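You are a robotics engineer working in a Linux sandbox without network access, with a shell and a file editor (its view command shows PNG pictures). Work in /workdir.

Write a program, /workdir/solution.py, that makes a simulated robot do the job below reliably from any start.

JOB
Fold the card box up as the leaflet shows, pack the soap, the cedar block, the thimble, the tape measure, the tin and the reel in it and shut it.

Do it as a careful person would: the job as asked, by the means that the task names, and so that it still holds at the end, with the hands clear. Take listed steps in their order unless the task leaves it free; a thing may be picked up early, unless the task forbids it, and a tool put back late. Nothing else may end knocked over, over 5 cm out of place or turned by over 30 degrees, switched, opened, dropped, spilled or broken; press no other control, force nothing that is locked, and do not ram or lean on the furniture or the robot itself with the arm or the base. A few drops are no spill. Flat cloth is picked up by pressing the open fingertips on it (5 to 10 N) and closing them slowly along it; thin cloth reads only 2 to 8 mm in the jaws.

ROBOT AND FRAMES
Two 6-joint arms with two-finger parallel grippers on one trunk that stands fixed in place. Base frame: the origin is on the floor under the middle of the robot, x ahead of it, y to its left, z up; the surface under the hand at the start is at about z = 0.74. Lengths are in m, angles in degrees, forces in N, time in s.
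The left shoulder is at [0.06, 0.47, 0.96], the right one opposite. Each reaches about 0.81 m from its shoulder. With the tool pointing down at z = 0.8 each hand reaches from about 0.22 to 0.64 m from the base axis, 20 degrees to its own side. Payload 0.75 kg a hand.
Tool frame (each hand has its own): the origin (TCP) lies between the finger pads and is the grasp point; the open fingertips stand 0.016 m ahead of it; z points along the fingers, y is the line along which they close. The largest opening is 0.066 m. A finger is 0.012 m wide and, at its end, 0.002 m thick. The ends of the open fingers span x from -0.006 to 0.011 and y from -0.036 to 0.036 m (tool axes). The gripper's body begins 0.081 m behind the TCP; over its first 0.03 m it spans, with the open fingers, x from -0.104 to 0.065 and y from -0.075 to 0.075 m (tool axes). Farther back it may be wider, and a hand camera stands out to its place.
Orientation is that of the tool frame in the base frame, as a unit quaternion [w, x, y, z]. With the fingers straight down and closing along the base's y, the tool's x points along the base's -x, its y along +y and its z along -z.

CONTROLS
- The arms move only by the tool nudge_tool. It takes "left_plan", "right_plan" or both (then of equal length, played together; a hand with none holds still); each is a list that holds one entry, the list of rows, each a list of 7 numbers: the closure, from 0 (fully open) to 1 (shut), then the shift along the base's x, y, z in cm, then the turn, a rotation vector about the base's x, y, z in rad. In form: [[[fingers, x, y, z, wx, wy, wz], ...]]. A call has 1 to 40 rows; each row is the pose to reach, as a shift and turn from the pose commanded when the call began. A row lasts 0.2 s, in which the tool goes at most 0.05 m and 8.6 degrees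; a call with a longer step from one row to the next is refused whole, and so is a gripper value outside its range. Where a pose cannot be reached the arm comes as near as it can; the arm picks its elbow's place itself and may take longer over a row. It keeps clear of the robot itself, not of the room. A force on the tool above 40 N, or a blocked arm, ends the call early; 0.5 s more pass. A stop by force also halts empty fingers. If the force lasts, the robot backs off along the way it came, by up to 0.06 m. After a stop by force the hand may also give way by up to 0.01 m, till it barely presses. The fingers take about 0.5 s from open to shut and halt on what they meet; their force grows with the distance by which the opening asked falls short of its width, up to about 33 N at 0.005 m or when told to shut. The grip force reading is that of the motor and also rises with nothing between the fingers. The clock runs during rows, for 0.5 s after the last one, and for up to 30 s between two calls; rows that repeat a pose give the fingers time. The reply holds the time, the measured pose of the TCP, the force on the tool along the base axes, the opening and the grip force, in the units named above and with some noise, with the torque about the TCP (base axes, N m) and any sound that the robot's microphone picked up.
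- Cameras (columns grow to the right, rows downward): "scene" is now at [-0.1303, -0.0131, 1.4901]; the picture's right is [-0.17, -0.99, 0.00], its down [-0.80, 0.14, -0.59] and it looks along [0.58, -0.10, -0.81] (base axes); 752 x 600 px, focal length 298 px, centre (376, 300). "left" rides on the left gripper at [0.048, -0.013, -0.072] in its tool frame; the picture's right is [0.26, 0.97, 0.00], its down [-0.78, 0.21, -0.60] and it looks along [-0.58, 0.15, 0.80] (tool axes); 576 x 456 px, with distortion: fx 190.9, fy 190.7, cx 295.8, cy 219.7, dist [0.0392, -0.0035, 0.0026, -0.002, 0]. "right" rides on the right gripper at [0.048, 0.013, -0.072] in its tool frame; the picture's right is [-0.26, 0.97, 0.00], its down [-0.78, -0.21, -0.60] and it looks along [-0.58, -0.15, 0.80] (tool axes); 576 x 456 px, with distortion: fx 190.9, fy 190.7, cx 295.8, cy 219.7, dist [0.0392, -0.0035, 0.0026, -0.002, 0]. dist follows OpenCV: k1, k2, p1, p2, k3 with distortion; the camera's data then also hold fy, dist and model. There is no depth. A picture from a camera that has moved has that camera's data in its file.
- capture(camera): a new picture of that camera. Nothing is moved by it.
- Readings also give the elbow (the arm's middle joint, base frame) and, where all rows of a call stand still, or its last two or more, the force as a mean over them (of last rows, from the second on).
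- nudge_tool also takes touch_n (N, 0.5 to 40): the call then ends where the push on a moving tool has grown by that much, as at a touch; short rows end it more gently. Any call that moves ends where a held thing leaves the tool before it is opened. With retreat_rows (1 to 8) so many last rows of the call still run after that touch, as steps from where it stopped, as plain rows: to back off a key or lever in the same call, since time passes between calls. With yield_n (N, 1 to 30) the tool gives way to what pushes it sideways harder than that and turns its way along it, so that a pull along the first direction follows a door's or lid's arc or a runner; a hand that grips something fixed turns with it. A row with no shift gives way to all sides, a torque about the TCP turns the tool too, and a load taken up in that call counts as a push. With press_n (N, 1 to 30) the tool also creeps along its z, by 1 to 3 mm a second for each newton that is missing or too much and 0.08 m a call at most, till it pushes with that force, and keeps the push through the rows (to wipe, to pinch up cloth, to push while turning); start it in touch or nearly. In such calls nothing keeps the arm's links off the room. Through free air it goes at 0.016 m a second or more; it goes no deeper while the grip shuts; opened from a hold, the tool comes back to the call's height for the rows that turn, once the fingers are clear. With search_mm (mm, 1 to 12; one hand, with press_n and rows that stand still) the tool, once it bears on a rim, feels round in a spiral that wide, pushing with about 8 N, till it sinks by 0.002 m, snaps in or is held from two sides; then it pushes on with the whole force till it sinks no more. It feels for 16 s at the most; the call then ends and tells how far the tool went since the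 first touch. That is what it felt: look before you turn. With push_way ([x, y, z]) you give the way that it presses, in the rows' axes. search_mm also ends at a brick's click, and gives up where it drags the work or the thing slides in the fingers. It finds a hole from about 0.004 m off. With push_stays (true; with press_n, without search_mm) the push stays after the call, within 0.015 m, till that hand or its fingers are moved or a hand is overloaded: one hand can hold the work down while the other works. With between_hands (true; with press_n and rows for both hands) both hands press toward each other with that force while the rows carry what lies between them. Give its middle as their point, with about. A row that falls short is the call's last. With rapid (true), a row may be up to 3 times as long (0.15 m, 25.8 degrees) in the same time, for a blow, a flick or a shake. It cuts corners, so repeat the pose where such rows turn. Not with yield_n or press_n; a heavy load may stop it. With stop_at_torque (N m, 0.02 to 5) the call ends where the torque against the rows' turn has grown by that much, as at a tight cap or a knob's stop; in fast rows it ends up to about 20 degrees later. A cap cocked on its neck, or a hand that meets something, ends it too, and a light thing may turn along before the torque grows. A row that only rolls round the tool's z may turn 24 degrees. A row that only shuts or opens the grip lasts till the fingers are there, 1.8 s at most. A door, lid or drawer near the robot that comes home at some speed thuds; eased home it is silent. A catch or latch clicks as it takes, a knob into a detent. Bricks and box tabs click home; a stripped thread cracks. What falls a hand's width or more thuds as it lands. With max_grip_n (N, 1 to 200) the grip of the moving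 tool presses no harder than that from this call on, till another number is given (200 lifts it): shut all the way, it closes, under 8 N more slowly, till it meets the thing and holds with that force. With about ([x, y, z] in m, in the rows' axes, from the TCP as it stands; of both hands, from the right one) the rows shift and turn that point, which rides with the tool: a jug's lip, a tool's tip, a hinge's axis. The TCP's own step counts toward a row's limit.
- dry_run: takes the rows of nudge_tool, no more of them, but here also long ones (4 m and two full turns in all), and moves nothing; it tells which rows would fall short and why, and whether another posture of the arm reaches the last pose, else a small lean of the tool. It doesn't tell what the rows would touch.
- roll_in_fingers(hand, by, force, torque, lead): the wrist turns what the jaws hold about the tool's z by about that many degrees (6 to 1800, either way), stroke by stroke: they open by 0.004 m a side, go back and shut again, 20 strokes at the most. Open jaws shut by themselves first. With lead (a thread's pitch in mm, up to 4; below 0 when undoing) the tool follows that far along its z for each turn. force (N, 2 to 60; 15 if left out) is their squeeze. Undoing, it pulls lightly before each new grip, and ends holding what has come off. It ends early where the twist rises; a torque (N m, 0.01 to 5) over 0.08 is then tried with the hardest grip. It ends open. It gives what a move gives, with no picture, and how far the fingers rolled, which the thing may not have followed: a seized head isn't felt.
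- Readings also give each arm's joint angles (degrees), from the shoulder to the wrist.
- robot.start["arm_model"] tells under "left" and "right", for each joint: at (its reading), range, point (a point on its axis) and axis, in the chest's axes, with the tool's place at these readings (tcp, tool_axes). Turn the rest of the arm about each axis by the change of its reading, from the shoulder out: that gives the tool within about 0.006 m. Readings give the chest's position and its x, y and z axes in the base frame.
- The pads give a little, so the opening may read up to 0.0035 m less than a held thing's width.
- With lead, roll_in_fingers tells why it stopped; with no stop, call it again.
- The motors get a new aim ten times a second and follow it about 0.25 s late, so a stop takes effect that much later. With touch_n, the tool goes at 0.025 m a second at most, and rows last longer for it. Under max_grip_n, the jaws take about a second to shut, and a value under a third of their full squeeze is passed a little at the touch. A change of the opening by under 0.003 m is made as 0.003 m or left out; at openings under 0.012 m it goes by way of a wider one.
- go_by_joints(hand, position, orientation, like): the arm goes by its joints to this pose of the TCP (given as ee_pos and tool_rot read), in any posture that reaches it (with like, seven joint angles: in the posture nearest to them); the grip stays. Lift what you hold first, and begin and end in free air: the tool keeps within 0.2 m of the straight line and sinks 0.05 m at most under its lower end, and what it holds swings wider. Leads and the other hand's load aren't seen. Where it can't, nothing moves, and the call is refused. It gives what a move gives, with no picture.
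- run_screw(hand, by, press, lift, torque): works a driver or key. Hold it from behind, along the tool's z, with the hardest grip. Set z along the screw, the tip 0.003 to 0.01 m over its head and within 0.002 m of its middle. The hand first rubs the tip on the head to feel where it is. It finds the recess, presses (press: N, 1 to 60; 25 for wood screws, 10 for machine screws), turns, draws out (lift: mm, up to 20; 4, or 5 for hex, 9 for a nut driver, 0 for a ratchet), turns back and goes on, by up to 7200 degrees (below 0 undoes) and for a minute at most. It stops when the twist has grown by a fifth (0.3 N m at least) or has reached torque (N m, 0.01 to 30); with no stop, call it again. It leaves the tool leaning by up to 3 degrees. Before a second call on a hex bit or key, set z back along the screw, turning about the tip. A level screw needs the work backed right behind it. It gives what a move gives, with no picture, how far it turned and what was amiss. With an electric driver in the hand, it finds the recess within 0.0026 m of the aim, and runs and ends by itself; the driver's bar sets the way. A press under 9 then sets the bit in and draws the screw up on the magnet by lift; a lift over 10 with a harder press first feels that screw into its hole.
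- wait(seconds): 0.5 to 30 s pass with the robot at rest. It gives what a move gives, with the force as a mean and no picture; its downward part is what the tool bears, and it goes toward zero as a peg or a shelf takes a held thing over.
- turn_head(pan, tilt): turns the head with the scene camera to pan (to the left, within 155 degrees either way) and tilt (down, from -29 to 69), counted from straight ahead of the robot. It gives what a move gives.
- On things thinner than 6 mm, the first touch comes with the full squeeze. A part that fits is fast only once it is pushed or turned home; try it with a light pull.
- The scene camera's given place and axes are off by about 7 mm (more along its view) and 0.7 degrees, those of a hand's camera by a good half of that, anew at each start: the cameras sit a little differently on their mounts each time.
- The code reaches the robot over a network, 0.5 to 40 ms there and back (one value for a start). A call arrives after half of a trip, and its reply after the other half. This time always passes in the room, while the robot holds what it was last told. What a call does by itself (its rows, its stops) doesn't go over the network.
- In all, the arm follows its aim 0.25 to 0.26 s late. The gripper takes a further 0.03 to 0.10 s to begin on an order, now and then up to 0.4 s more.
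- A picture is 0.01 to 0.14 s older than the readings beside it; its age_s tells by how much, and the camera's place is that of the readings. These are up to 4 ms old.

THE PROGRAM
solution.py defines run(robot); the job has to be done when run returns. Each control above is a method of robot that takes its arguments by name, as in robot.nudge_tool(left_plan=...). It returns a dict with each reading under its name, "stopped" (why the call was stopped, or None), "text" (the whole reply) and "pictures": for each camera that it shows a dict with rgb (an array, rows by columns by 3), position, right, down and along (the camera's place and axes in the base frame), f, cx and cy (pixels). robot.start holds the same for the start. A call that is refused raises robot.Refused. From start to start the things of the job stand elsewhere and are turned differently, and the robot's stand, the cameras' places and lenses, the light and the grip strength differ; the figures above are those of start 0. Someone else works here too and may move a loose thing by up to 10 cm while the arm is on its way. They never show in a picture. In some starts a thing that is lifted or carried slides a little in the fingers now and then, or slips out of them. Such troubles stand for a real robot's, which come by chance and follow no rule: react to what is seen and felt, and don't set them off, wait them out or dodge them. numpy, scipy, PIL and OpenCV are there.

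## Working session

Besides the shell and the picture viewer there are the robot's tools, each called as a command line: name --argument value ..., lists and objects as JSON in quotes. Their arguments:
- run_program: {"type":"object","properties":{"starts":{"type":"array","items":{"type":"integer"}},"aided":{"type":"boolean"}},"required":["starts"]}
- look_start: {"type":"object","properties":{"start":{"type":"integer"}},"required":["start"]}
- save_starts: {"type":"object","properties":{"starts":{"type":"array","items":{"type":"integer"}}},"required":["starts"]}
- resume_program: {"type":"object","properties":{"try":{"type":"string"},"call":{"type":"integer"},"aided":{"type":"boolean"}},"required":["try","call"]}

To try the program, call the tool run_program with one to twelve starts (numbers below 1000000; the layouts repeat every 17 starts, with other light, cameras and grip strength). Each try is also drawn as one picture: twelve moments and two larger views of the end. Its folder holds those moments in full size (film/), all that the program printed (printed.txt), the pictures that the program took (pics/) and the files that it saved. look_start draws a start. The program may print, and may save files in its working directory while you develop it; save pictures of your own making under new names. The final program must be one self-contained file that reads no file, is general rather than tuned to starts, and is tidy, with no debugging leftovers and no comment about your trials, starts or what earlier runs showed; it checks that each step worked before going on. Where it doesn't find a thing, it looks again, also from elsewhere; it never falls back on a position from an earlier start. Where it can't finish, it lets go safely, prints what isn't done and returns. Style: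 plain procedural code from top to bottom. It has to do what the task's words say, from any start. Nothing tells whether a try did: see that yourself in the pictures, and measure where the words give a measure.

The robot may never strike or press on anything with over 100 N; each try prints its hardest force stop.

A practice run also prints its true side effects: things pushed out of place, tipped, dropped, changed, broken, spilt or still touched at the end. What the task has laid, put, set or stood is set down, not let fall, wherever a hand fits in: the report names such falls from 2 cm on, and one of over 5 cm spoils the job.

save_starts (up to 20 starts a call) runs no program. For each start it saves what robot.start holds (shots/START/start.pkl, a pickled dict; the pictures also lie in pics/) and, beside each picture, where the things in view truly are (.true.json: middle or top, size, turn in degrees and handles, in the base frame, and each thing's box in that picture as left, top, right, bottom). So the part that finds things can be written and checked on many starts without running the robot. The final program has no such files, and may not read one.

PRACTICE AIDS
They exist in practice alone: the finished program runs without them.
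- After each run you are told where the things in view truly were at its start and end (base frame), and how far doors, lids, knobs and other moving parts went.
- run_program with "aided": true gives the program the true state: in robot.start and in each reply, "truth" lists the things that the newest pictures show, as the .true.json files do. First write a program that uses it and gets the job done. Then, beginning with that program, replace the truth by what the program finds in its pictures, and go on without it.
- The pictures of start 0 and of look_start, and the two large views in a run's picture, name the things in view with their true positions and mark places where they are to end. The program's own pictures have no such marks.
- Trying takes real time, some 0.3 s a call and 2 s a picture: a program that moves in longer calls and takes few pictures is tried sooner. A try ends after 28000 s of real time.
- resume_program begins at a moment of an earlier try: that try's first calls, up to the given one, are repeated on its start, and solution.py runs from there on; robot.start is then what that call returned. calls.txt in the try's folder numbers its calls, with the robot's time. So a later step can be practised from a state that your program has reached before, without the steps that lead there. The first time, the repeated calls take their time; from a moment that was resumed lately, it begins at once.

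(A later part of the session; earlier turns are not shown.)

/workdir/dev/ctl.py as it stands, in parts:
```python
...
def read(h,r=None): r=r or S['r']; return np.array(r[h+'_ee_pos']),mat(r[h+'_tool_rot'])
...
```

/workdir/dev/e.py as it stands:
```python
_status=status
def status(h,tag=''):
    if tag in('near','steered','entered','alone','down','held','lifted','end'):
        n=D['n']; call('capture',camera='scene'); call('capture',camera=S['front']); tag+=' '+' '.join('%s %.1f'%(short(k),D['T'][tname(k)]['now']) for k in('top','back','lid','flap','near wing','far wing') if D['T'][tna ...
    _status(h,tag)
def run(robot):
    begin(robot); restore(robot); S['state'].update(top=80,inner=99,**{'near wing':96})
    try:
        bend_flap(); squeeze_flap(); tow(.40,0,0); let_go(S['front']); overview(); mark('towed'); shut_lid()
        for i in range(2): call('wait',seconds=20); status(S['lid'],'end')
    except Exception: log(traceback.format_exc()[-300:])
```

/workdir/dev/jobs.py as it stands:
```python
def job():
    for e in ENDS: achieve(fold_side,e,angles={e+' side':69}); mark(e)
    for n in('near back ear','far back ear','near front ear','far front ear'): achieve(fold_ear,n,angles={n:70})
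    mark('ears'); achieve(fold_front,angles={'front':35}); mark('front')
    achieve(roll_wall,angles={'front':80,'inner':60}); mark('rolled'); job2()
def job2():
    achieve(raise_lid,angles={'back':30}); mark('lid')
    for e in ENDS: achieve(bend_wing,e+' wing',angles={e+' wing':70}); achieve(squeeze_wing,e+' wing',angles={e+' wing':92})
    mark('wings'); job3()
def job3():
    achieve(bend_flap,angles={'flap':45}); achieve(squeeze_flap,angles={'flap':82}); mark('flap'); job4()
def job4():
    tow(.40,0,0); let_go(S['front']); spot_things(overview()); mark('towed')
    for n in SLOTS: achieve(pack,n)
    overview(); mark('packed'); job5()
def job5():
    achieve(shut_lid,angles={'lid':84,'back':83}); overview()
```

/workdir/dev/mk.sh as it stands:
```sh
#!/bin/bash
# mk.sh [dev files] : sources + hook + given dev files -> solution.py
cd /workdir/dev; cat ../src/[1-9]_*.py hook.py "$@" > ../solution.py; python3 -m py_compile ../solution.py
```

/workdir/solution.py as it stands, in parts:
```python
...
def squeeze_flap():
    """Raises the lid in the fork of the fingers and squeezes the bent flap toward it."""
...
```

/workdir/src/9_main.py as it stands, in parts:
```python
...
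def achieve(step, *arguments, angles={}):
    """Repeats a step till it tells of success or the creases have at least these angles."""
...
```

```bash
cd /workdir && cat src/6_holding.py src/4_about.py
```

```text
# ---------------------------------------------------------------- holding and shifting the box

# for each kind of crease: the hand whose camera measures it, its place along the box's y and its lean
VANTAGES = {'side': ('front', -.13, 0), 'front ear': ('front', -.13, 0), 'back ear': ('lid', .13, 0), 'front': ('front', -.17, 0),
            'back': ('lid', .17, 0), 'wing': ('lid', .17, 0), 'flap': ('front', .05, 1.1), 'lid': ('front', -.14, 1.3)}


def grip(point, fingers, across, opening, side, push=NONE, finger=1):
    """A pose from box-frame terms: a fingertip at point (or with finger 0 the middle between both),
    the other one further along across, the camera toward side."""
    fingers = unit(fingers)
    jaws = unit(across - fingers * (across @ fingers))
    x = np.cross(jaws, fingers)
    tool = frame(toward(fingers), toward(x * np.sign(x @ side)))
    return at(*(point + finger * jaws * opening / 2)), tool, closure(opening), toward(push)


def inward(hand):
    """The way from a hand's side to the middle of the box."""
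    return Y if hand == S['front'] else -Y


def watch(*creases):
    """Measures creases, with a hand's camera as near to the vantage of the first of them as the arm allows."""
    first = creases[0] if creases else 'front'
    role, y, lean = VANTAGES[first.removeprefix('near ').removeprefix('far ')]
    hand, height = S[role], clear_height()
    best = at(CREASES[first][1][0] if first.endswith('side') else 0, y, height + .04 * (height > .13))
    home, tool = np.array([.35, .3 * SIDE[hand], best[2]]), frame(lean * toward(inward(hand)) - UP, toward(-inward(hand)))
    tips = (tip for tip in np.linspace(best, home, 15) if posture(hand, [(tip, tool)], [0]) is not None)
    let_go(hand)
    jump(hand, next(tips, home), tool)
    go(hand, grip=.9)
    look([hand], creases)


def is_at(goal):
    return np.all(np.abs(S['state']['pose'] - goal) < [.007, .015, 3])


def pin(hand, distance, tilts, opening, press):
    """Presses the fingertips on the flat card, this far from the middle of the floor."""
    def poses(tilt):
        c, s = cs(tilt)
        tool = frame(np.array([0, -SIDE[hand] * s, -c]), SIDE[hand] * Y)
        return [(at(*((CARD + .005 * s) * UP - distance * inward(hand))), tool, closure(opening))]

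    if S['pins'].get(hand) != distance:
        let_go(hand)
        pose, = approach(hand, tilts, poses, .006, .07)
        go(hand, pose[0], push=-press * UP, step=.003)
        S['pins'][hand], S['press'] = distance, press


def let_go(hand):
    if S['clamp'] and S['clamp'][0] == hand:
        go(hand, push=NONE)
        go(hand, grip=.55, hold=2)
        S['clamp'] = None
    S['pins'].pop(hand, None)
    leave(hand, .07)


def slide(goal):
    """Slides the card under both hands' fingertips to the goal."""
    for _ in range(4):
        if is_at(goal):
            break
        for hand, distance in ((S['front'], .11), (S['lid'], .17)):
            pin(hand, distance, (25, 15, 35, 45), .007, 7)
        start, paths = S['state']['pose'], {}
        for hand in SIDE:
            point = np.linalg.solve(box_frame(start), [*S['aim'][hand][0], 1])
            tips = [box_frame(start + t * (goal - start))[:3] @ point for t in np.linspace(0, 1, 7)]
            pull = 2 * unit(tips[-1] - tips[0]) - 7 * UP
            paths[hand] = [(tip, None, None, pull) for tip in tips[1:]] + [(None, None, None, -7 * UP)]
        move(paths, step=.01)
        S['state']['pose'] = np.array(goal, float)
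        look(SIDE)


def hold_floor(hand):
    let_go(OTHER[hand])
    pin(hand, .06, (40, 30, 50, 20), .04, 18)


def braced(hand, path, **options):
    """Moves a hand while the other one, which holds the box, answers its sideways push."""
    answer = [(None, None, None, -S['press'] * UP - .7 * pose[3] * [1, 1, 0]) for pose in path]
    move({hand: path, OTHER[hand]: answer}, **options)


def wall_pose(angle, push=NONE, lift=0, opening=0):
    """The pose of the hand that clamps the near wall; lift tips the card up at the other hand's end."""
    hand, tilt = S['clamp']
    way = inward(hand)
    y, reach = (-.03, -.18) if hand == S['front'] else (.015, .3)
    axes, origin = panel('near side', {'near side': angle})
    pivot = np.array([.0965, reach, 0])
    tipped = rot(np.cross(way, UP) * 2 * lift) @ rot(3 * lift * Y)
    point = tipped @ (axes @ [.118, y, CARD / 2] + origin - pivot) + pivot
    fingers = way * cs(tilt)[1] - axes[:, 0] * cs(tilt)[0]
    return grip(point, tipped @ fingers, tipped @ axes[:, 2], opening, -way, push, 0)


def clamp(hand):
    """Takes hold of the near wall."""
    def poses(tilt):
        S['clamp'] = hand, tilt
        return [wall_pose(max(78, S['state']['near side']), opening=.036), wall_pose(92)]

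    if not S['clamp'] or S['clamp'][0] != hand:
        for either in SIDE:
            let_go(either)
        stand_back(OTHER[hand])
        approach(hand, (35, 30, 40, 25, 45, 20), poses, 0, .07)
        go(hand, grip=1., hold=4, max_grip_n=25)
        if not .001 < width(hand) < .006:
            raise RuntimeError('the near wall is not in the fingers')
        S['state']['near side'] = max(78, S['state']['near side'])


def press_wall(angle, press):
    S['press'], S['state']['near side'] = press, angle
    move({S['clamp'][0]: [wall_pose(angle, -press * UP)]}, step=.004, turn=3)


def tow(x, y, turn):
    """Takes the box by its near wall to this pose, or as near as the table's edge lets it, and presses it down."""
    hand, goal = S['front'], np.array([max(x, S['edge'] + .11), y, turn])
    clamp(hand)
    for _ in range(3):
        start, path = S['state']['pose'], []
        for t in np.linspace(0, 1, 7):
            S['state']['pose'] = start + t * (goal - start)
            path.append(wall_pose(90, .5 * UP))
        S['state']['pose'] = start
        move({hand: path}, step=.012)
        settle(hand)
        S['state']['pose'] = goal
        look([hand])
        if is_at(goal):
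            break
    press_wall(90, 12)


def present(options, poses, straight):
    """Tows the box to where the lid hand can follow a path, and takes that hand to the path's start."""
    def workable(pose):
        actual, S['state']['pose'] = S['state']['pose'], pose
        able = (posture(S['front'], [wall_pose(90)], S['q'][S['front']][3:4]) is not None
                and any(reachable(S['lid'], options, poses, straight)))
        S['state']['pose'] = actual
        return able

    clamp(S['front'])
    goals = (np.array([max(x, S['edge'] + .11), y, turn]) for x in (.42, .39, .45) for y in (.015, -.03, .06)
             for turn in (-20, -26, -13, -6, 2, -32, 9))
    goals = (goal for goal in goals if workable(goal + [.003, 0, 1.5]) and workable(goal - [.003, 0, 1.5]))
    while not workable(S['state']['pose']):
        goal = next(goals, None)
        if goal is None:
            raise RuntimeError('the lid is out of reach wherever the box stands')
        tow(*goal)
    press_wall(90, 12)
    return approach(S['lid'], options, poses, 0, straight)


# ---------------------------------------------------------------- getting about

def clear_height():
    """How high over the table the fingertips travel, given how tall the box is."""
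    if 'pose' not in S['state']:
        return .17
    return max(.13, np.einsum('pj,pkj->pk', placements(S['state'])[:, 2], CORNERS).max() - TABLE + .035)


def way_up(hand, pose, straight):
    """Two poses over this one: straight up, and at travelling height drawn toward the shoulder."""
    tip, tool = pose[:2]
    more = max(0, TABLE + clear_height() - tip[2] - straight)
    inward = unit([.06 - tip[0], .47 * SIDE[hand] - tip[1], 0])
    return [(tip + straight * UP, tool), (tip + (straight + more) * UP + .3 * more * inward, tool)]


def posture(hand, poses, twists=(0, np.pi)):
    """Joint angles from which the arm can go through these poses clear of the furniture, or None."""
    for twist in twists:
        path = [np.array([0, 0, 0, twist, 0, 0])]
        for tip, tool, *_ in poses:
            q = inverse(hand, tip, tool, path[-1])
            if q is None:
                break
            q, (x, y, z) = q - S['state'][hand], (tip + BODY @ tool.T).T
            if (np.any(q < LIMITS[:, 0] + .07) or np.any(q > LIMITS[:, 1] - .07) or abs(q[4]) < .22
                    or (len(path) > 1 and (np.abs(q - path[-1]).max() > 2 or q[4] * path[-1][4] < 0))
                    or q[2] < .38 or z.min() < TABLE + .004 or np.any((x < .195) & (z < .85))
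                    or np.any((x > S['leaflet'] + .2 * (z - TABLE) - .005) & (np.abs(y) < .25))):
                break
            path.append(q)
        else:
            return path[1]
    return None


def leave(hand, straight=.04):
    """Lets go of any push and lifts the hand to travelling height."""
    tip = S['aim'][hand][0]
    if tip[2] < TABLE + clear_height() - .005:
        straight = min(straight, TABLE + clear_height() - tip[2])
        low, high = way_up(hand, S['aim'][hand], straight)
        path = [(tip + .005 * UP, None, None, NONE), low, high]
        move({hand: path if posture(hand, [high], S['q'][hand][3:4]) is not None else path[:2]}, step=.03)


def arrive(hand, pose, near, straight):
    """Comes to a halt this far straight over the pose."""
    low, high = way_up(hand, pose, straight)
    leave(hand)
    jump(hand, *high, near)
    move({hand: [(*high, pose[2]), low]}, step=.03)


def reachable(hand, options, poses, straight):
    """The options whose poses the arm can reach from above and leave again, each with the posture for it."""
    for option in options:
        path = poses(option)
        near = posture(hand, way_up(hand, path[0], straight)[::-1] + path + way_up(hand, path[-1], .04)[:1])
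        if near is not None:
            yield option, near


def choose(hand, options, poses, straight=.05):
    for choice in reachable(hand, options, poses, straight):
        return choice
    raise RuntimeError(f'the {hand} hand finds no way to reach its work')


def approach(hand, options, poses, gap=0, straight=.05):
    """Takes the hand to gap over the start of a path, which a look from nearby corrects; returns that path."""
    option, near = choose(hand, options, poses, straight)
    arrive(hand, poses(option)[0], near, straight)
    before = S['state']['pose']
    look([hand])
    if np.linalg.norm((S['state']['pose'] - before)[:2]) > .015:
        raise RuntimeError('the box has moved')
    path = poses(option)
    go(hand, path[0][0] + gap * UP, path[0][1])
    settle(hand)
    return path


def stand_back(hand):
    """Takes the hand out of the scene camera's view of the table."""
    tip = here(hand)[0]
    if tip[2] < 1.03 or abs(tip[1]) < .45:
        leave(hand)
        jump(hand, np.array([.33, .5 * SIDE[hand], 1.06]), frame(-UP, -X))


def overview():
    for hand in SIDE:
        stand_back(hand)
    return take('scene')


def calibrate():
    """Finds the blank, and from views of it how the cameras and the joint readings are off."""
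    for hand in SIDE:
        resume(hand)
    for pan, tilt in ((0, 50), (8, 56), (-8, 44)):
        call('turn_head', pan=pan, tilt=tilt)
        views = [overview()]
        if find_blank(views[0]):
            break
    else:
        raise RuntimeError('the blank was not found')
    for hand, s in SIDE.items():
        for tip, fingers, side in (((.36, .16, .90), (.2, -.5, -1), (-1, 0, 0)), ((.40, .07, .87), (0, -.5, -1), (0, 1, 0)),
                                   ((.42, .10, .88), (0, -.8, -1), (1, 1.2, 0)), ((.40, .14, .85), (0, -1.2, -1), (0, 1, 0)),
                                   ((.33, .02, .88), (.6, -.4, -1), (-1, 0, 0))):
            jump(hand, np.multiply(tip, [1, s, 1]), frame(np.multiply(fingers, [1, s, 1]), np.multiply(side, [1, s, 1])))
            views.append(take(hand))
        S['state'][hand + ' mount'] = finger_mount(views[-5:])
        stand_back(hand)
    arm = np.radians([1, .5, .5, 3, 3, 3])
    for reaches in ((35, 25, 15, 10, 6, 4, 3), (50, 35, 20, 12, 6, 4, 3)):
        refine(views, {'pose': [.02, .02, 3], 'left': arm, 'right': arm, 'scene mount': SCENE_SLACK}, reaches)
        if min(matched([view]) for view in views) > .5:
            survey(views[0])
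            return
    raise RuntimeError('the cameras do not agree on the blank')
```

```bash
cd /workdir && python3 - <<'E'
s=open('dev/e.py').read().replace('squeeze_flap(); ','');open('dev/e.py','w').write(s)
s=open('dev/jobs.py').read().replace(" achieve(squeeze_flap,angles={'flap':82});",'');open('dev/jobs.py','w').write(s)
E
dev/mk.sh st.py jobs.py e.py && echo ok; cat dev/l.sh; ls runs | tail -3
```

```text
ok
#!/bin/bash
# l.sh N [grep -v pattern]: logs of the last N runs
for d in $(ls -d /workdir/runs/* | tail -${1:-1}); do echo "== $(basename $d)"; grep -vE "${2:-^$}" $d/log.txt | cut -c1-190; done
076_start0
077_start0
078_start0
```

resume_program --try "075_start0" --call 555 --aided true

```text
start 0: the program ran to its end; ended at 1097 s after 90 calls; force stops 0; side effects: none; picture: runs/079_start0/film.png
truly, at the start (base frame, m): card box middle [0.425, 0.047, 0.741], turned 144.0 degrees; soap middle [0.531, 0.334, 0.75], turned 32.0 degrees; card box inside top [0.424, 0.046, 0.743], turned 144.0 degrees; cedar block middle [0.473, -0.372, 0.749], turned -135.0 degrees; thimble middle [0.721, -0.424, 0.751], turned 57.0 degrees; tape measure middle [0.518, -0.258, 0.748], turned 41.0 degrees; tin middle [0.446, 0.262, 0.749], turned 106.0 degrees; reel middle [0.571, 0.256, 0.752], turned 67.0 degrees; drum head middle [0.368, -0.855, 0.749], turned -90.0 degrees; card box right side middle [0.328, 0.118, 0.741], turned to 0.0 degrees (shut 90.0, open 0.0); drum shell middle [0.565, -0.82, 0.802], turned -90.0 degrees; card box right front ear middle [0.392, 0.205, 0.741], turned to -0.0 degrees (shut 90.0, open 0.0); card box right back ear middle [0.266, 0.034, 0.741], turned to 0.0 degrees (shut 90.0, open 0.0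); card box front wall middle [0.488, 0.132, 0.741], turned to -0.0 degrees (shut 90.0, open 0.0); card box wall top middle [0.504, 0.154, 0.741], turned to -0.0 degrees (shut 90.0, open 0.0); card box inner wall middle [0.52, 0.176, 0.741], turned to -0.0 degrees (shut 90.0, open 0.0)
truly, at the end (base frame, m): card box middle [0.417, -0.013, 0.741], turned 178.0 degrees; soap middle [0.531, 0.405, 0.75], turned -180.0 degrees; card box inside top [0.417, -0.015, 0.743], turned 178.0 degrees; cedar block middle [0.473, -0.372, 0.749], turned -135.0 degrees; thimble middle [0.721, -0.424, 0.751], turned 57.0 degrees; tape measure middle [0.569, -0.397, 0.748], turned 41.0 degrees; tin middle [0.367, 0.404, 0.749], turned 106.0 degrees; reel middle [0.445, 0.405, 0.752], turned 102.0 degrees; card box wall top middle [0.419, 0.065, 0.79], turned to 79.3 degrees (shut 90.0, open 0.0); card box front wall middle [0.419, 0.069, 0.766], turned to 89.5 degrees (shut 90.0, open 0.0); card box inner wall middle [0.419, 0.062, 0.767], turned to 99.7 degrees (shut 90.0, open 0.0); card box right side middle [0.32, -0.01, 0.766], turned to 89.8 degrees (shut 90.0, open 0.0); card box left side middle [0.514, -0.016, 0.766], turned to 88.7 degrees (shut 90.0, open 0.0); card box right back ear middle [0.345, -0.09, 0.766], turned to 87.8 degrees (shut 90.0, open 0.0); card box right lid wing middle [0.324, -0.113, 0.857], turned to 97.2 degrees (shut 90.0, open 0.0); card box left back ear middle [0.484, -0.095, 0.766], turned to 87.1 degrees (shut 90.0, open 0.0)
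truly, parts that move: card box right side turns from 90 (shut) to 0 (open) degrees: 0 at the start, 0 to 90.5 on the way, 89.8 at the end; card box right front ear turns from 90 (shut) to 0 (open) degrees: -0 at the start, -0 to 90 on the way, 89.6 at the end; card box right back ear turns from 90 (shut) to 0 (open) degrees: 0 at the start, 0 to 90 on the way, 87.8 at the end; card box front wall turns from 90 (shut) to 0 (open) degrees: -0 at the start, -0 to 90.5 on the way, 89.5 at the end; card box wall top turns from 90 (shut) to 0 (open) degrees: -0 at the start, -0 to 79.3 on the way, 79.3 at the end; card box inner wall turns from 90 (shut) to 0 (open) degrees: -0 at the start, -0 to 99.7 on the way, 99.7 at the end; card box lid flap turns from 90 (shut) to 0 (open) degrees: -14 at the start, -47 to 102.9 on the way, -34.8 at the end; card box back wall turns from 90 (shut) to 0 (open) degrees: 43.5 at the start, 21.3 to 90.5 on the way, 45.6 at the end
```

```bash
cd /workdir && dev/l.sh 1; cat dev/raw.py; ls runs/079_start0/dv
```

```text
== 079_start0
556 922s    chose bend_flap (0, 20)
560 926s look r 0.95 0.420 0.013 -20.9 err -3 3 0.1 tilt 1 | 
563 929s    panel taken r tip [ 19.7 215.  167.4] err [-0.3 -0.1 -1.4] F [1. 1. 0.] w 0.0018 f 33.0
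576 961s look l 0.96 0.421 0.007 -20.6 err -6 1 -0.6 | back 22? lid 12(12) flap 64?
576 961s    chose clamp 35
580 967s look l 0.95 0.421 0.002 -20.3 err -6 -4 -0.3 | 
586 973s look l 0.87 0.401 0.000 -0.5 err -5 -5 -0.5 | 
592 980s MARK towed
592 980s    chose lower_lid 45
596 984s look l 0.98 0.399 0.002 -1.2 err -6 -4 -0.2 | 
598 988s    chose lower_lid (20, 1)
602 991s look r 0.94 0.403 -0.004 -1.9 err -3 -7 -0.9 | 
610 1005s look lr 0.91 0.400 0.001 -1.7 err -7 -2 0.3 | lid 60(58) flap 48(50)
613 1014s    near top 79.3 back 86.7 lid 55.5 flap -22.0 nW 97.7 box 0.4150 0.0100 l tip [ -1.3 -68.2 110.7] err [-1.3 -0.8  1.3] F [-1. -1.  2.] w 0.046 f 0.1
616 1018s    steered top 79.3 back 90.3 lid 49.0 flap -21.3 box 0.4150 0.0100 l tip [ -1.7 -48.6  85.6] err [-1.7 -1.1  2.7] F [ 2. -7.  0.] w 0.0455 f 0.0
619 1021s    entered top 79.3 back 82.8 lid 64.4 flap -37.4 box 0.4150 0.0090 l tip [ -1.1 -53.1  67.5] err [-1.1 -0.2  2.1] F [ 2. -6.  3.] w 0.0281 f 0.0
622 1022s    alone top 79.3 back 83.0 lid 65.2 flap -42.1 box 0.4200 0.0020 l tip [ -7.1 -79.6  66.1] err [-7.1 -8.6  1.8] F [ 2. -7.  4.] w 0.0507 f 0.1
626 1040s    held top 79.3 back 85.2 lid 74.4 flap -47.0 box 0.4180 -0.0050 l tip [ -3.6 -82.4  35.9] err [-3.6 -8.4 -3.5] F [ 0. -3.  2.] w 0.0512 f 0.0
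630 1044s    down top 79.3 lid 73.3 flap -34.8 nW 97.2 fW 94.6 box 0.4180 -0.0110 l tip [ -3.2 -81.4  35.9] err [-3.2 -7.4 -3.5] F [ 1. -2.  5.] w 0.0515 f 0.0
633 1046s    lifted top 79.3 back 45.6 box 0.4170 -0.0130 l tip [  0.5 -82.6  61.3] err [ 0.5 -3.6 -3.2] F [-2.  1. -1.] w 0.0515 f 0.1
639 1054s look l 0.87 0.411 -0.016 -2.0 err -6 -3 -0.0 | back 60? lid 19? flap 88?
642 1076s    end top 79.3 nW 97.2 box 0.4170 -0.0130 r tip [ 62.6 486.3 319.6] err [-1.1 -0.4 -0.4] F [-1. -0. -1.] w 0.0655 f 0.2
645 1097s    end top 79.3 nW 97.2 box 0.4170 -0.0130 r tip [ 62.9 486.6 319.8] err [-0.7 -0.1 -0.2] F [-0.  0. -0.] w 0.0655 f 0.1
# raw.py COLS SCALE run:n,n : raw logged pictures
import sys,glob,pickle,cv2,numpy as np
ims=[]; s=float(sys.argv[2])
for a in sys.argv[3:]:
    run,n=a.split(':'); d=sorted(glob.glob(f'/workdir/runs/{run}*'))[0]
    for k in n.split(','):
        e=pickle.load(open(f'{d}/dv/{int(k):04d}.pkl','rb')); im=e['pic']['rgb'][:,:,::-1].copy()
        if e['cam']=='scene': im=cv2.resize(im[190:418,232:520],(576,456),interpolation=cv2.INTER_CUBIC)
        im=cv2.resize(im,(int(576*s),int(456*s)),interpolation=cv2.INTER_AREA)
        cv2.putText(im,'%d %s'%(e['n'],e['cam']),(5,20),0,.6,(255,255,0),2); ims.append(im)
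c=int(sys.argv[1])
while len(ims)%c: ims.append(0*ims[0])
cv2.imwrite('/workdir/dev/v.png',np.vstack([np.hstack(ims[i:i+c]) for i in range(0,len(ims),c)]))
0559.pkl
0560.pkl
0575.pkl
0576.pkl
0579.pkl
0580.pkl
0585.pkl
0586.pkl
0592.pkl
0595.pkl
0596.pkl
0601.pkl
0602.pkl
0608.pkl
0609.pkl
0610.pkl
0612.pkl
0613.pkl
0615.pkl
0616.pkl
0618.pkl
0619.pkl
0621.pkl
0622.pkl
0625.pkl
0626.pkl
0629.pkl
0630.pkl
0632.pkl
0633.pkl
0638.pkl
0639.pkl
0641.pkl
0642.pkl
0644.pkl
0645.pkl
```

```bash
cd /workdir && python3 dev/raw.py 3 0.9 079:608,609,610,612,613,616
```

```text
(no output)
```

View /workdir/dev/v.png

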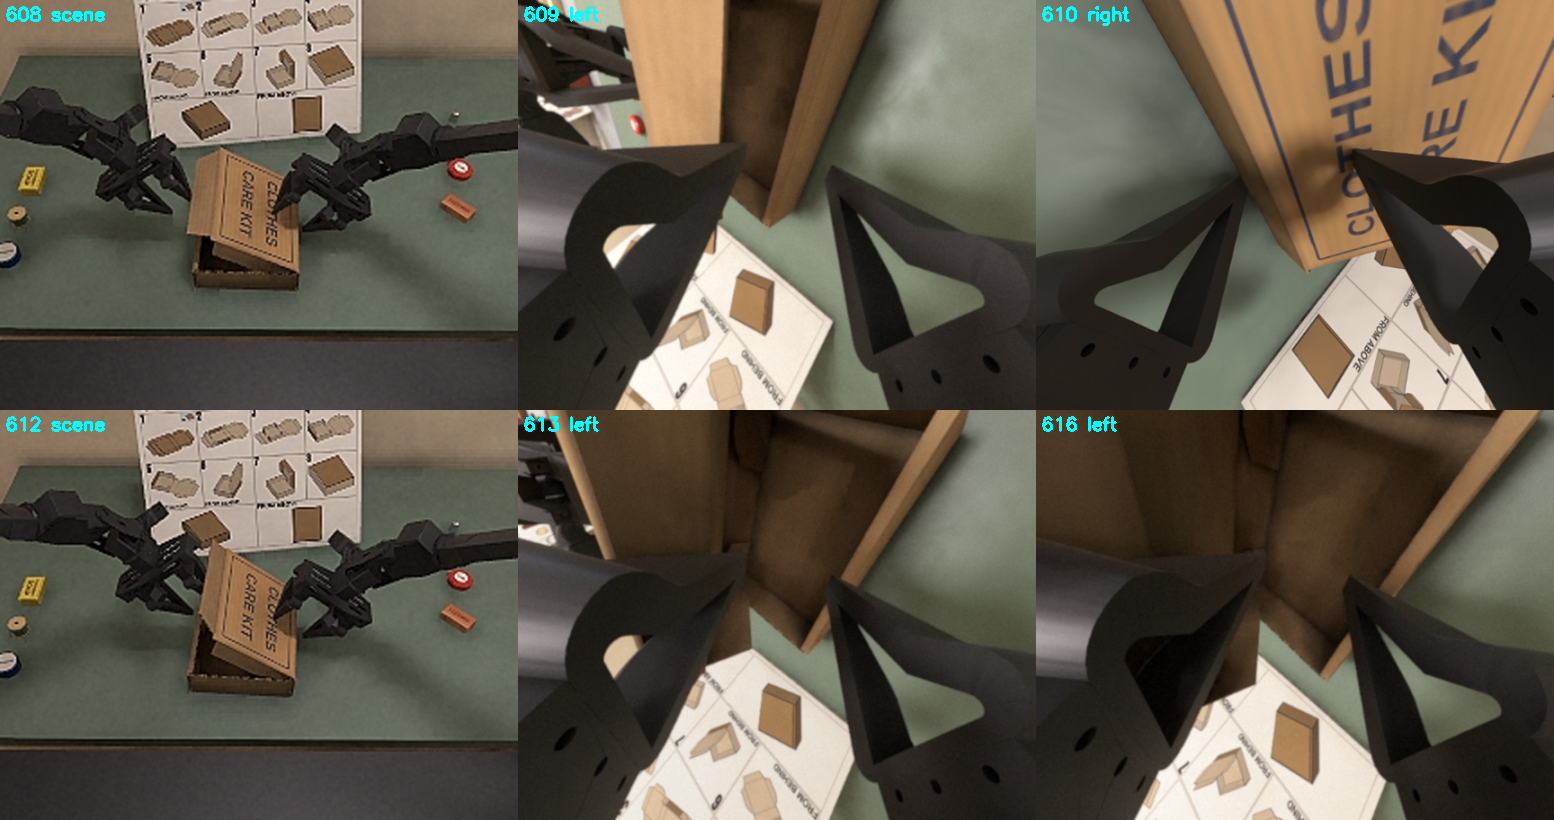

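```bash
cd /workdir; sed -n 1,75p src/2_sight.py
```

```text
# ---------------------------------------------------------------- the box's shape

CARD = .003
# panel: its parent, a point of its crease, the way in which it leaves the crease when flat
CREASES = {'front': ('floor', (0, -.0815), (0, -1)), 'top': ('front', (0, -.1295), (0, -1)),
           'inner': ('top', (0, -.1365), (0, -1)), 'back': ('floor', (0, .0815), (0, 1)),
           'lid': ('back', (0, .1297), (0, 1)), 'flap': ('lid', (0, .2828), (0, 1))}
SHAPES = {name: [(-a, y0), (a, y0), (b, y1), (-b, y1)] for name, (a, y0, b, y1) in {
    'floor': (.0965, -.0815, .0965, .0815), 'front': (.0965, -.0815, .0965, -.1295),
    'top': (.0965, -.1295, .0935, -.1365), 'inner': (.0935, -.1365, .090, -.1845),
    'back': (.0965, .0815, .0965, .1297), 'lid': (.0917, .1297, .0917, .2828),
    'flap': (.086, .2828, .075, .322)}.items()}
ENDS = {'near': 1, 'far': -1}
for end, sign in ENDS.items():
    for part, parent, point, way, corners in (
            ('side', 'floor', (.0965, 0), (sign, 0), [(.0965, -.0785), (.145, -.0785), (.145, .0785), (.0965, .0785)]),
            ('front ear', end + ' side', (.12, -.0785), (0, -1),
             [(.0995, -.0785), (.0995, -.1365), (.130, -.1365), (.1415, -.120), (.143, -.0785)]),
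            ('back ear', end + ' side', (.12, .0785), (0, 1),
             [(.0995, .0785), (.0995, .1325), (.131, .1325), (.142, .116), (.143, .0785)]),
            ('wing', 'lid', (.0917, .2), (sign, 0),
             [(.0917, .133), (.118, .153), (.1317, .178), (.1317, .258), (.0917, .275)])):
        CREASES[f'{end} {part}'] = parent, (sign * point[0], point[1]), way
        SHAPES[f'{end} {part}'] = [(sign * x, y) for x, y in corners]
CORNERS = np.array([[(x, y, CARD / 2, 1) for x, y in (shape + shape[-1:])[:5]] for shape in SHAPES.values()])
SPACING = .006


def rim_points():
    """Points along all panel edges: panel number, flat place and outward direction."""
    found = []
    for number, corners in enumerate(CORNERS):
        for a, b in zip(corners, np.roll(corners, -1, 0)):
            count = int(np.linalg.norm(b - a) / SPACING)
            for t in (np.arange(count) + .5) / max(count, 1):
                out = unit([a[1] - b[1], b[0] - a[0], 0, 0])
                found.append((number, a + t * (b - a), out * np.sign(out @ (a - corners.mean(0)))))
    return [np.array(column) for column in zip(*found)]


def crease_twist(point, way):
    twist = np.zeros((4, 4))
    twist[2, :2], twist[:2, 2] = way, np.negative(way)
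    twist[:3, 3] = -twist[:3, :3] @ [*point, CARD / 2]
    return twist


RIM_PANEL, RIM_POINT, RIM_OUT = rim_points()
TWISTS = {name: crease_twist(point, way) for name, (_, point, way) in CREASES.items()}


def box_frame(pose):
    """pose: x, y toward the front hand's side, and turn in degrees."""
    (c, s), m = cs(pose[2]), SIDE[S['front']]
    return np.array([[-c, s, 0, pose[0]], [-m * s, -m * c, 0, m * pose[1]], [0, 0, 1, TABLE], [0, 0, 0, 1]])


def at(*point):
    """A point of the box frame in the base frame."""
    return box_frame(S['state']['pose'])[:3] @ [*point, 1]


def toward(vector):
    """A direction of the box frame in the base frame."""
    return box_frame(S['state']['pose'])[:3, :3] @ vector


def hinge(name, angle):
    c, s = cs(angle)
    return np.eye(4) + s * TWISTS[name] + (1 - c) * TWISTS[name] @ TWISTS[name]


def placements(state):
    """For each panel the matrix from flat coordinates to the base frame."""
    placed = {'floor': box_frame(state['pose'])}
```

```bash
cd /workdir && sed -n 75,380p src/2_sight.py
```

```text
    placed = {'floor': box_frame(state['pose'])}
    for name, (parent, _, _) in CREASES.items():
        placed[name] = placed[parent] @ hinge(name, state[name])
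    return np.array([placed[name] for name in SHAPES])


def panel(name, angles):
    """Axes and origin of a panel's flat coordinates in the box frame, with some angles changed."""
    matrix = np.eye(4)
    while name != 'floor':
        matrix = hinge(name, angles.get(name, S['state'][name])) @ matrix
        name = CREASES[name][0]
    return matrix[:3, :3], matrix[:3, 3]


# ---------------------------------------------------------------- pictures

CARD_TINT = np.array([.305, -.155])  # log red/green and log blue/green, beyond the table's


def table_tint(tints):
    """The camera's colour cast, from the pair of peaks that table and card make."""
    counts, reds, blues = np.histogram2d(*tints.reshape(-1, 2).T, 100, [[-.5, .5], [-.7, .3]])
    counts = cv2.GaussianBlur(counts, (0, 0), 1.5)
    pairs = counts * np.sqrt(np.roll(counts, -np.round(100 * CARD_TINT).astype(int), (0, 1)))
    i, j = np.unravel_index(pairs.argmax(), pairs.shape)
    return np.array([reds[i], blues[j]]) + .005


def take(name):
    """A picture in three channels: log brightness, warmth (table 0, card 1), greyness (table 0, grey 1)."""
    picture = call('capture', camera=name)['pictures'][name]
    red, green, blue = cv2.split(np.log(cv2.GaussianBlur(picture['rgb'].astype(np.float32), (0, 0), .8) + 4))
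    tints = np.dstack([red - green, blue - green])
    if name not in S['tint']:
        S['tint'][name] = table_tint(tints[green > 4])
    mix = np.column_stack([CARD_TINT / (CARD_TINT @ CARD_TINT), [2.4, 4.7]])
    image = np.dstack([(red + green) / 2, (tints - S['tint'][name]) @ mix]).astype(np.float32)
    axes = Rotation.from_matrix(np.column_stack([picture[k] for k in ('right', 'down', 'along')])).as_matrix()
    view = {'name': name, 'image': image, 'place': np.array(picture['position']), 'axes': axes,
            'focal': np.array([picture['f'], picture.get('fy', picture['f'])]),
            'centre': np.array([picture['cx'], picture['cy']]) - .5, 'dist': picture.get('dist', np.zeros(5))}
    if name in SIDE:
        tcp, tool = reading(name)
        place = S['mounts'].setdefault(name, tool.T @ (view['place'] - tcp))
        view.update(joints=joints(name), place=place, axes=tool.T @ axes)
    return view


def shifted(place, axes, error):
    return place + error[:3], rot(error[3:]) @ axes


def camera(view, state):
    name = view['name']
    place, axes = shifted(view['place'], view['axes'], state[name + ' mount'])
    if name not in SIDE:
        return place, axes
    tcp, tool = chain(name, view['joints'] + state[name])[:2]
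    return tcp + tool @ place, tool @ axes


def project(view, points, place, axes):
    seen = (points - place) @ axes
    depth = np.maximum(seen[..., 2], .002)
    x, y = seen[..., 0] / depth, seen[..., 1] / depth
    k1, k2, p1, p2, _ = view['dist']
    r2 = np.minimum(x * x + y * y, 5)
    gain = 1 + k1 * r2 + k2 * r2 * r2
    bent = [x * gain + 2 * p1 * x * y + p2 * (r2 + 2 * x * x), y * gain + 2 * p2 * x * y + p1 * (r2 + 2 * y * y)]
    return np.stack(bent, -1) * view['focal'] + view['centre']


def sample(image, pixels):
    """The image at these pixels; outside the picture it reads dark grey."""
    values = cv2.remap(image, pixels.reshape(len(pixels), -1, 2).astype(np.float32), None, cv2.INTER_LINEAR,
                       borderValue=(3, 0, 1))
    return values.reshape(pixels.shape[:-1] + image.shape[2:])


def is_card(values):
    return values[..., 1] > .6


def is_table(values):
    return (np.abs(values[..., 1]) < .4) & (np.abs(values[..., 2]) < .45)


def cast(placed, origin, rays):
    """The first panel that each ray meets (-1 for none) and the multiple of the ray at which it does."""
    corners = np.einsum('pij,pkj->kpi', placed[:, :3], CORNERS) - origin
    normals = np.cross(corners[1] - corners[0], corners[2] - corners[1])
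    offsets = (normals * corners[0]).sum(1)[:, None]
    fences = np.cross(corners, np.roll(corners, -1, 0)) * np.sign(offsets)
    inside = (fences.astype(np.float32) @ rays.T.astype(np.float32)).min(0) >= -1e-9
    depths = np.where(inside, np.abs(offsets / (normals @ rays.T + 1e-15)), np.inf)
    return np.where(inside.any(0), depths.argmin(0), -1), depths.min(0)


def normals_in_picture(view, points, along, outward, eye):
    """Pixels of edge points, the edges' outward normals there, and pixels to a metre along them."""
    pixels = project(view, points, *eye)
    tangent = project(view, points + 1e-4 * along, *eye) - pixels + 1e-9
    normal = unit(tangent[:, ::-1] * [1, -1])
    normal *= np.sign(((project(view, points + 1e-4 * outward, *eye) - pixels) * normal).sum(1, keepdims=True))
    return pixels, normal, 1e4 * np.linalg.norm(tangent, axis=1)


def visible_edges(view, state):
    """The rim points at which the picture should show an edge; free ones have no card behind them."""
    placed, eye = placements(state), camera(view, state)
    matrices = placed[RIM_PANEL, :3]
    points, outward = np.einsum('nij,nj->ni', matrices, RIM_POINT), np.einsum('nij,nj->ni', matrices, RIM_OUT)
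    face, rays = matrices[:, :, 2], points - eye[0]
    distance, along = np.linalg.norm(rays, axis=1), np.cross(outward, face)
    lift = -CARD / 2 * np.sign((face * rays).sum(1) * (outward * rays).sum(1))[:, None]
    beyond = unit(np.cross(along, rays))
    beyond *= (np.sign((beyond * outward).sum(1)) * (.002 + 2 * distance / view['focal'][0]))[:, None]
    unhidden = cast(placed, eye[0], rays - .002 * outward)[1] > 1 - .004 / distance
    behind, depth = cast(placed, eye[0], rays + beyond)
    bent = np.abs((placed[behind, :3, 2] * face).sum(1)) < .9
    pixels, normal, scale = normals_in_picture(view, points + lift * face, along, outward, eye)
    shown = np.all((pixels > 4) & (pixels < np.array(view['image'].shape[1::-1]) - 5), 1)
    keep = shown & unhidden & (depth > 1 - .012 / distance) & (bent | (depth > 1 + .02 / distance)) & (distance > .05)
    edges = {'panel': RIM_PANEL, 'flat': RIM_POINT + lift * [0, 0, 1, 0], 'pixel': pixels, 'normal': normal,
             'length': scale * SPACING, 'free': behind < 0, 'distance': distance}
    return {key: value[keep] for key, value in edges.items()}


def profiles(image, pixels, normals, reach):
    offsets = np.arange(-reach, reach + .1, .5)
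    return offsets, sample(image, pixels[:, None] + offsets[:, None] * normals[:, None])


def edge_strength(view, edges, reach):
    """Along each edge's normal, how much the picture looks like that edge (0 to 1)."""
    offsets, values = profiles(view['image'], edges['pixel'], edges['normal'], reach + 3)
    slope = gaussian_filter1d(values, 1.6, axis=1, order=1)[:, 6:-6]
    inner, outer = values[:, :-12], values[:, 12:]
    backdrop = is_table(outer) | ((outer[..., 0] > 4.8) & ~is_card(outer))
    free = np.clip(-slope[..., 1] / .1, 0, None) * (is_card(inner) & backdrop)
    folded = np.abs(slope[..., 0]) / .05 * (is_card(inner) & is_card(outer))
    strength = np.where(edges['free'][:, None], np.maximum(free, .4 * folded), folded)
    return offsets[6:-6], strength / (1 + strength)


def peak(offsets, strength):
    """Offset of the best response in each row, nearer ones preferred, and that response."""
    rows = np.arange(len(strength))
    best = np.clip((strength * (1 - .3 * np.abs(offsets) / offsets[-1])).argmax(1), 1, len(offsets) - 2)
    a, b, c = (strength[rows, best + k] for k in (-1, 0, 1))
    return offsets[best] + np.clip(.25 * (c - a) / np.maximum(2 * b - a - c, 1e-4), -.5, .5), b


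def fit(misses, start, slack, softness):
    """Robust least squares for a vector that is expected within slack of zero."""
    x, base = start, misses(start)
    slopes = np.column_stack([(misses(start + .01 * d) - base) / .01 for d in np.diag(slack)])
    for _ in range(8):
        weight = .2 / (1 + ((base + slopes @ ((x - start) / slack)) / softness)**2)
        target = slopes @ (start / slack) - base
        x = slack * np.linalg.solve(slopes.T @ (weight[:, None] * slopes) + np.eye(len(x)), slopes.T @ (weight * target))
    return x


def refine(views, slack, reaches=(6, 4, 3)):
    """Moves the parts of the state named in slack till the box's edges lie on those in the pictures."""
    prior = dict(S['state'])
    slacks = [np.atleast_1d(v) for v in slack.values()] + [np.repeat([.0006, .003], 3)] * len(views)
    splits = np.cumsum([len(v) for v in slacks])[:-1]

    def unpack(x):
        parts = np.split(x, splits)
        changed = {key: prior[key] + part.reshape(np.shape(prior[key])) for key, part in zip(slack, parts)}
        return {**prior, **changed}, parts[len(slack):]

    def misses(x):
        state, wobbles = unpack(x)
        placed, result = placements(state), [np.zeros(0)]
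        for view, wobble, (number, flat, target, normal) in zip(views, wobbles, matches):
            points = np.einsum('nij,nj->ni', placed[number, :3], flat)
            result.append(((project(view, points, *shifted(*camera(view, state), wobble)) - target) * normal).sum(1))
        return np.concatenate(result)

    x = np.zeros(sum(map(len, slacks)))
    for reach in reaches:
        matches = []
        for view in views:
            edges = visible_edges(view, S['state'])
            if len(edges['free']):
                offset, strength = peak(*edge_strength(view, edges, reach))
                good = (strength > .3) & (edges['free'] | (reach < 8))
                target = edges['pixel'] + offset[:, None] * edges['normal']
                trust = np.where(edges['free'], 1, .5) / np.hypot(.6, .0007 * view['focal'][0] / edges['distance'])
                edges = edges['panel'][good], edges['flat'][good], target[good], (edges['normal'] * trust[:, None])[good]
            else:
                edges = edges['panel'], edges['flat'], edges['pixel'], edges['normal']
            matches.append(edges)
        x = fit(misses, x, np.concatenate(slacks), max(1, reach / 4))
        S['state'] = unpack(x)[0]


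def landmarks(view):
    """Rays to points around the box, with +1 where the picture shows card before the table and -1 for table."""
    eye = camera(view, S['state'])
    step = 3 if view['name'] == 'scene' else 5
    pixels = np.mgrid[2:view['image'].shape[1]:step, 2:view['image'].shape[0]:step].reshape(2, -1).T
    lens = np.vstack([np.column_stack([np.diag(view['focal']), view['centre']]), UP])
    flat = cv2.undistortPoints(pixels[:, None].astype(float), lens, np.array(view['dist'], float))[:, 0]
    rays = np.column_stack([flat, np.ones(len(flat))]) @ eye[1].T
    ground = eye[0] + rays * ((TABLE - eye[0][2]) / np.minimum(rays[:, 2], -1e-3))[:, None]
    values = view['image'][pixels[:, 1], pixels[:, 0]]
    votes = (is_card(values) & (ground[:, 0] > S['edge'] + .01)).astype(float) - is_table(values)
    keep = (votes != 0) & (ground[:, 0] < .75) & (np.abs(ground[:, 1]) < .45)
    return eye[0], rays[keep], votes[keep] * step**2


def agreement(views, state):
    """How well the box in this state explains the pictures, in pixels of matched edge."""
    total = 0
    for view in views:
        if 'marks' not in view:
            view['marks'] = landmarks(view)
        origin, rays, votes = view['marks']
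        total += votes[cast(placements(state), origin, rays)[0] >= 0].sum() / 8
        edges = visible_edges(view, state)
        if len(edges['free']):
            total += ((edge_strength(view, edges, 1.5)[1].max(1) - .25) * edges['length']).sum()
    return total


def search(views, changes, handicaps=0):
    """Makes that one of the changes to the state which explains the pictures best; returns its number."""
    best = np.argmax(np.array([agreement(views, {**S['state'], **change}) for change in changes]) - handicaps)
    S['state'].update(changes[best])
    return best


def search_pose(views, sizes):
    """Shifts and turns the box, in steps of these sizes, as long as it explains the pictures better."""
    for size in sizes:
        steps = np.diag([size, size, 250 * size])
        for _ in range(6):
            if not search(views, [{'pose': S['state']['pose'] + step} for step in (NONE, *steps, *-steps)]):
                break


def matched(views):
    """The share of the box's outline before the table that lies where the state puts it."""
    hits = total = 0
    for view in views:
        edges = visible_edges(view, S['state'])
        if len(edges['free']):
            values = profiles(view['image'], edges['pixel'], edges['normal'], 2.5)[1]
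            inner, outer = values[:, 0], values[:, -1]
            ground = edges['free'] & (is_table(inner) | is_table(outer))
            hits, total = hits + (ground & is_card(inner)).sum(), total + ground.sum()
    return (hits + 4) / (total + 5)


def finger_mount(views):
    """How a hand's camera really sits, from the edges of the open fingers in its pictures."""
    view, light = views[0], np.mean([np.exp(v['image'][..., 0] - 4) for v in views], 0)
    lines = []
    for s in (1, -1):
        heel, toe = np.array([-.0015, s * OPEN / 2, .016]), np.array([.0082, s * OPEN / 2, .016])
        inner, outer = np.array([-.353, s * .0964, -1]), np.array([.2085, s * .42, -1])
        for a, b, count in ((heel + .0015 * X, toe - .0015 * X, 8), (heel + .002 * inner, heel + .05 * inner, 20),
                            (toe + s * .0025 * Y + .002 * outer, toe + s * .0025 * Y + .03 * outer, 14)):
            lines += [(p, unit(b - a), unit(p - [.003, s * .037, 0])) for p in np.linspace(a, b, count)]
    points, along, outward = map(np.array, zip(*lines))
    error = np.zeros(6)
    for reach in (30, 20, 12, 8, 5, 3, 3):
        pixels, normals, _ = normals_in_picture(view, points, along, outward, shifted(view['place'], view['axes'], error))
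        offsets, values = profiles(light, pixels, normals, reach)
        offset, strength = peak(offsets, gaussian_filter1d(values, 1.6, axis=1, order=1))
        targets, trust = pixels + offset[:, None] * normals, 3 * normals * (strength > .02)[:, None]
        error = fit(lambda e: ((project(view, points, *shifted(view['place'], view['axes'], e)) - targets) * trust).sum(1),
                    error, np.repeat([.004, .005], 3), reach)
    return error


def look(hands, creases=()):
    """Brings the box's pose and these creases up to date, with the scene camera and these hands' cameras."""
    views = [take(name) for name in ('scene', *hands)]
    expected = {name: S['state'][name] for name in CREASES if name in creases}
    rounds = [[{name: angle} for angle in range(-16, 130, 4)] for name in expected] * min(2, len(expected))
    if 'back' in expected and 'lid' in expected:
        rounds.insert(0, [{'back': back, 'lid': lid} for back in range(0, 90, 8) for lid in range(2, 100, 8)])
    for sizes in ((), (.012, .006), (.04, .02, .01, .005)):
        search_pose(views, sizes)
        for changes in rounds:
            search(views, changes, [sum(1.5 * min(abs(change[name] - expected[name]), 60) for name in change) for change in changes])
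        refine(views, {'pose': [.005, .005, 2], **dict.fromkeys(expected, 5)}, (8, 5, 3))
        share = matched(views)
        if share > .7:
            break
    if share < .45:
        raise RuntimeError('the box is not as expected')
    return share
```

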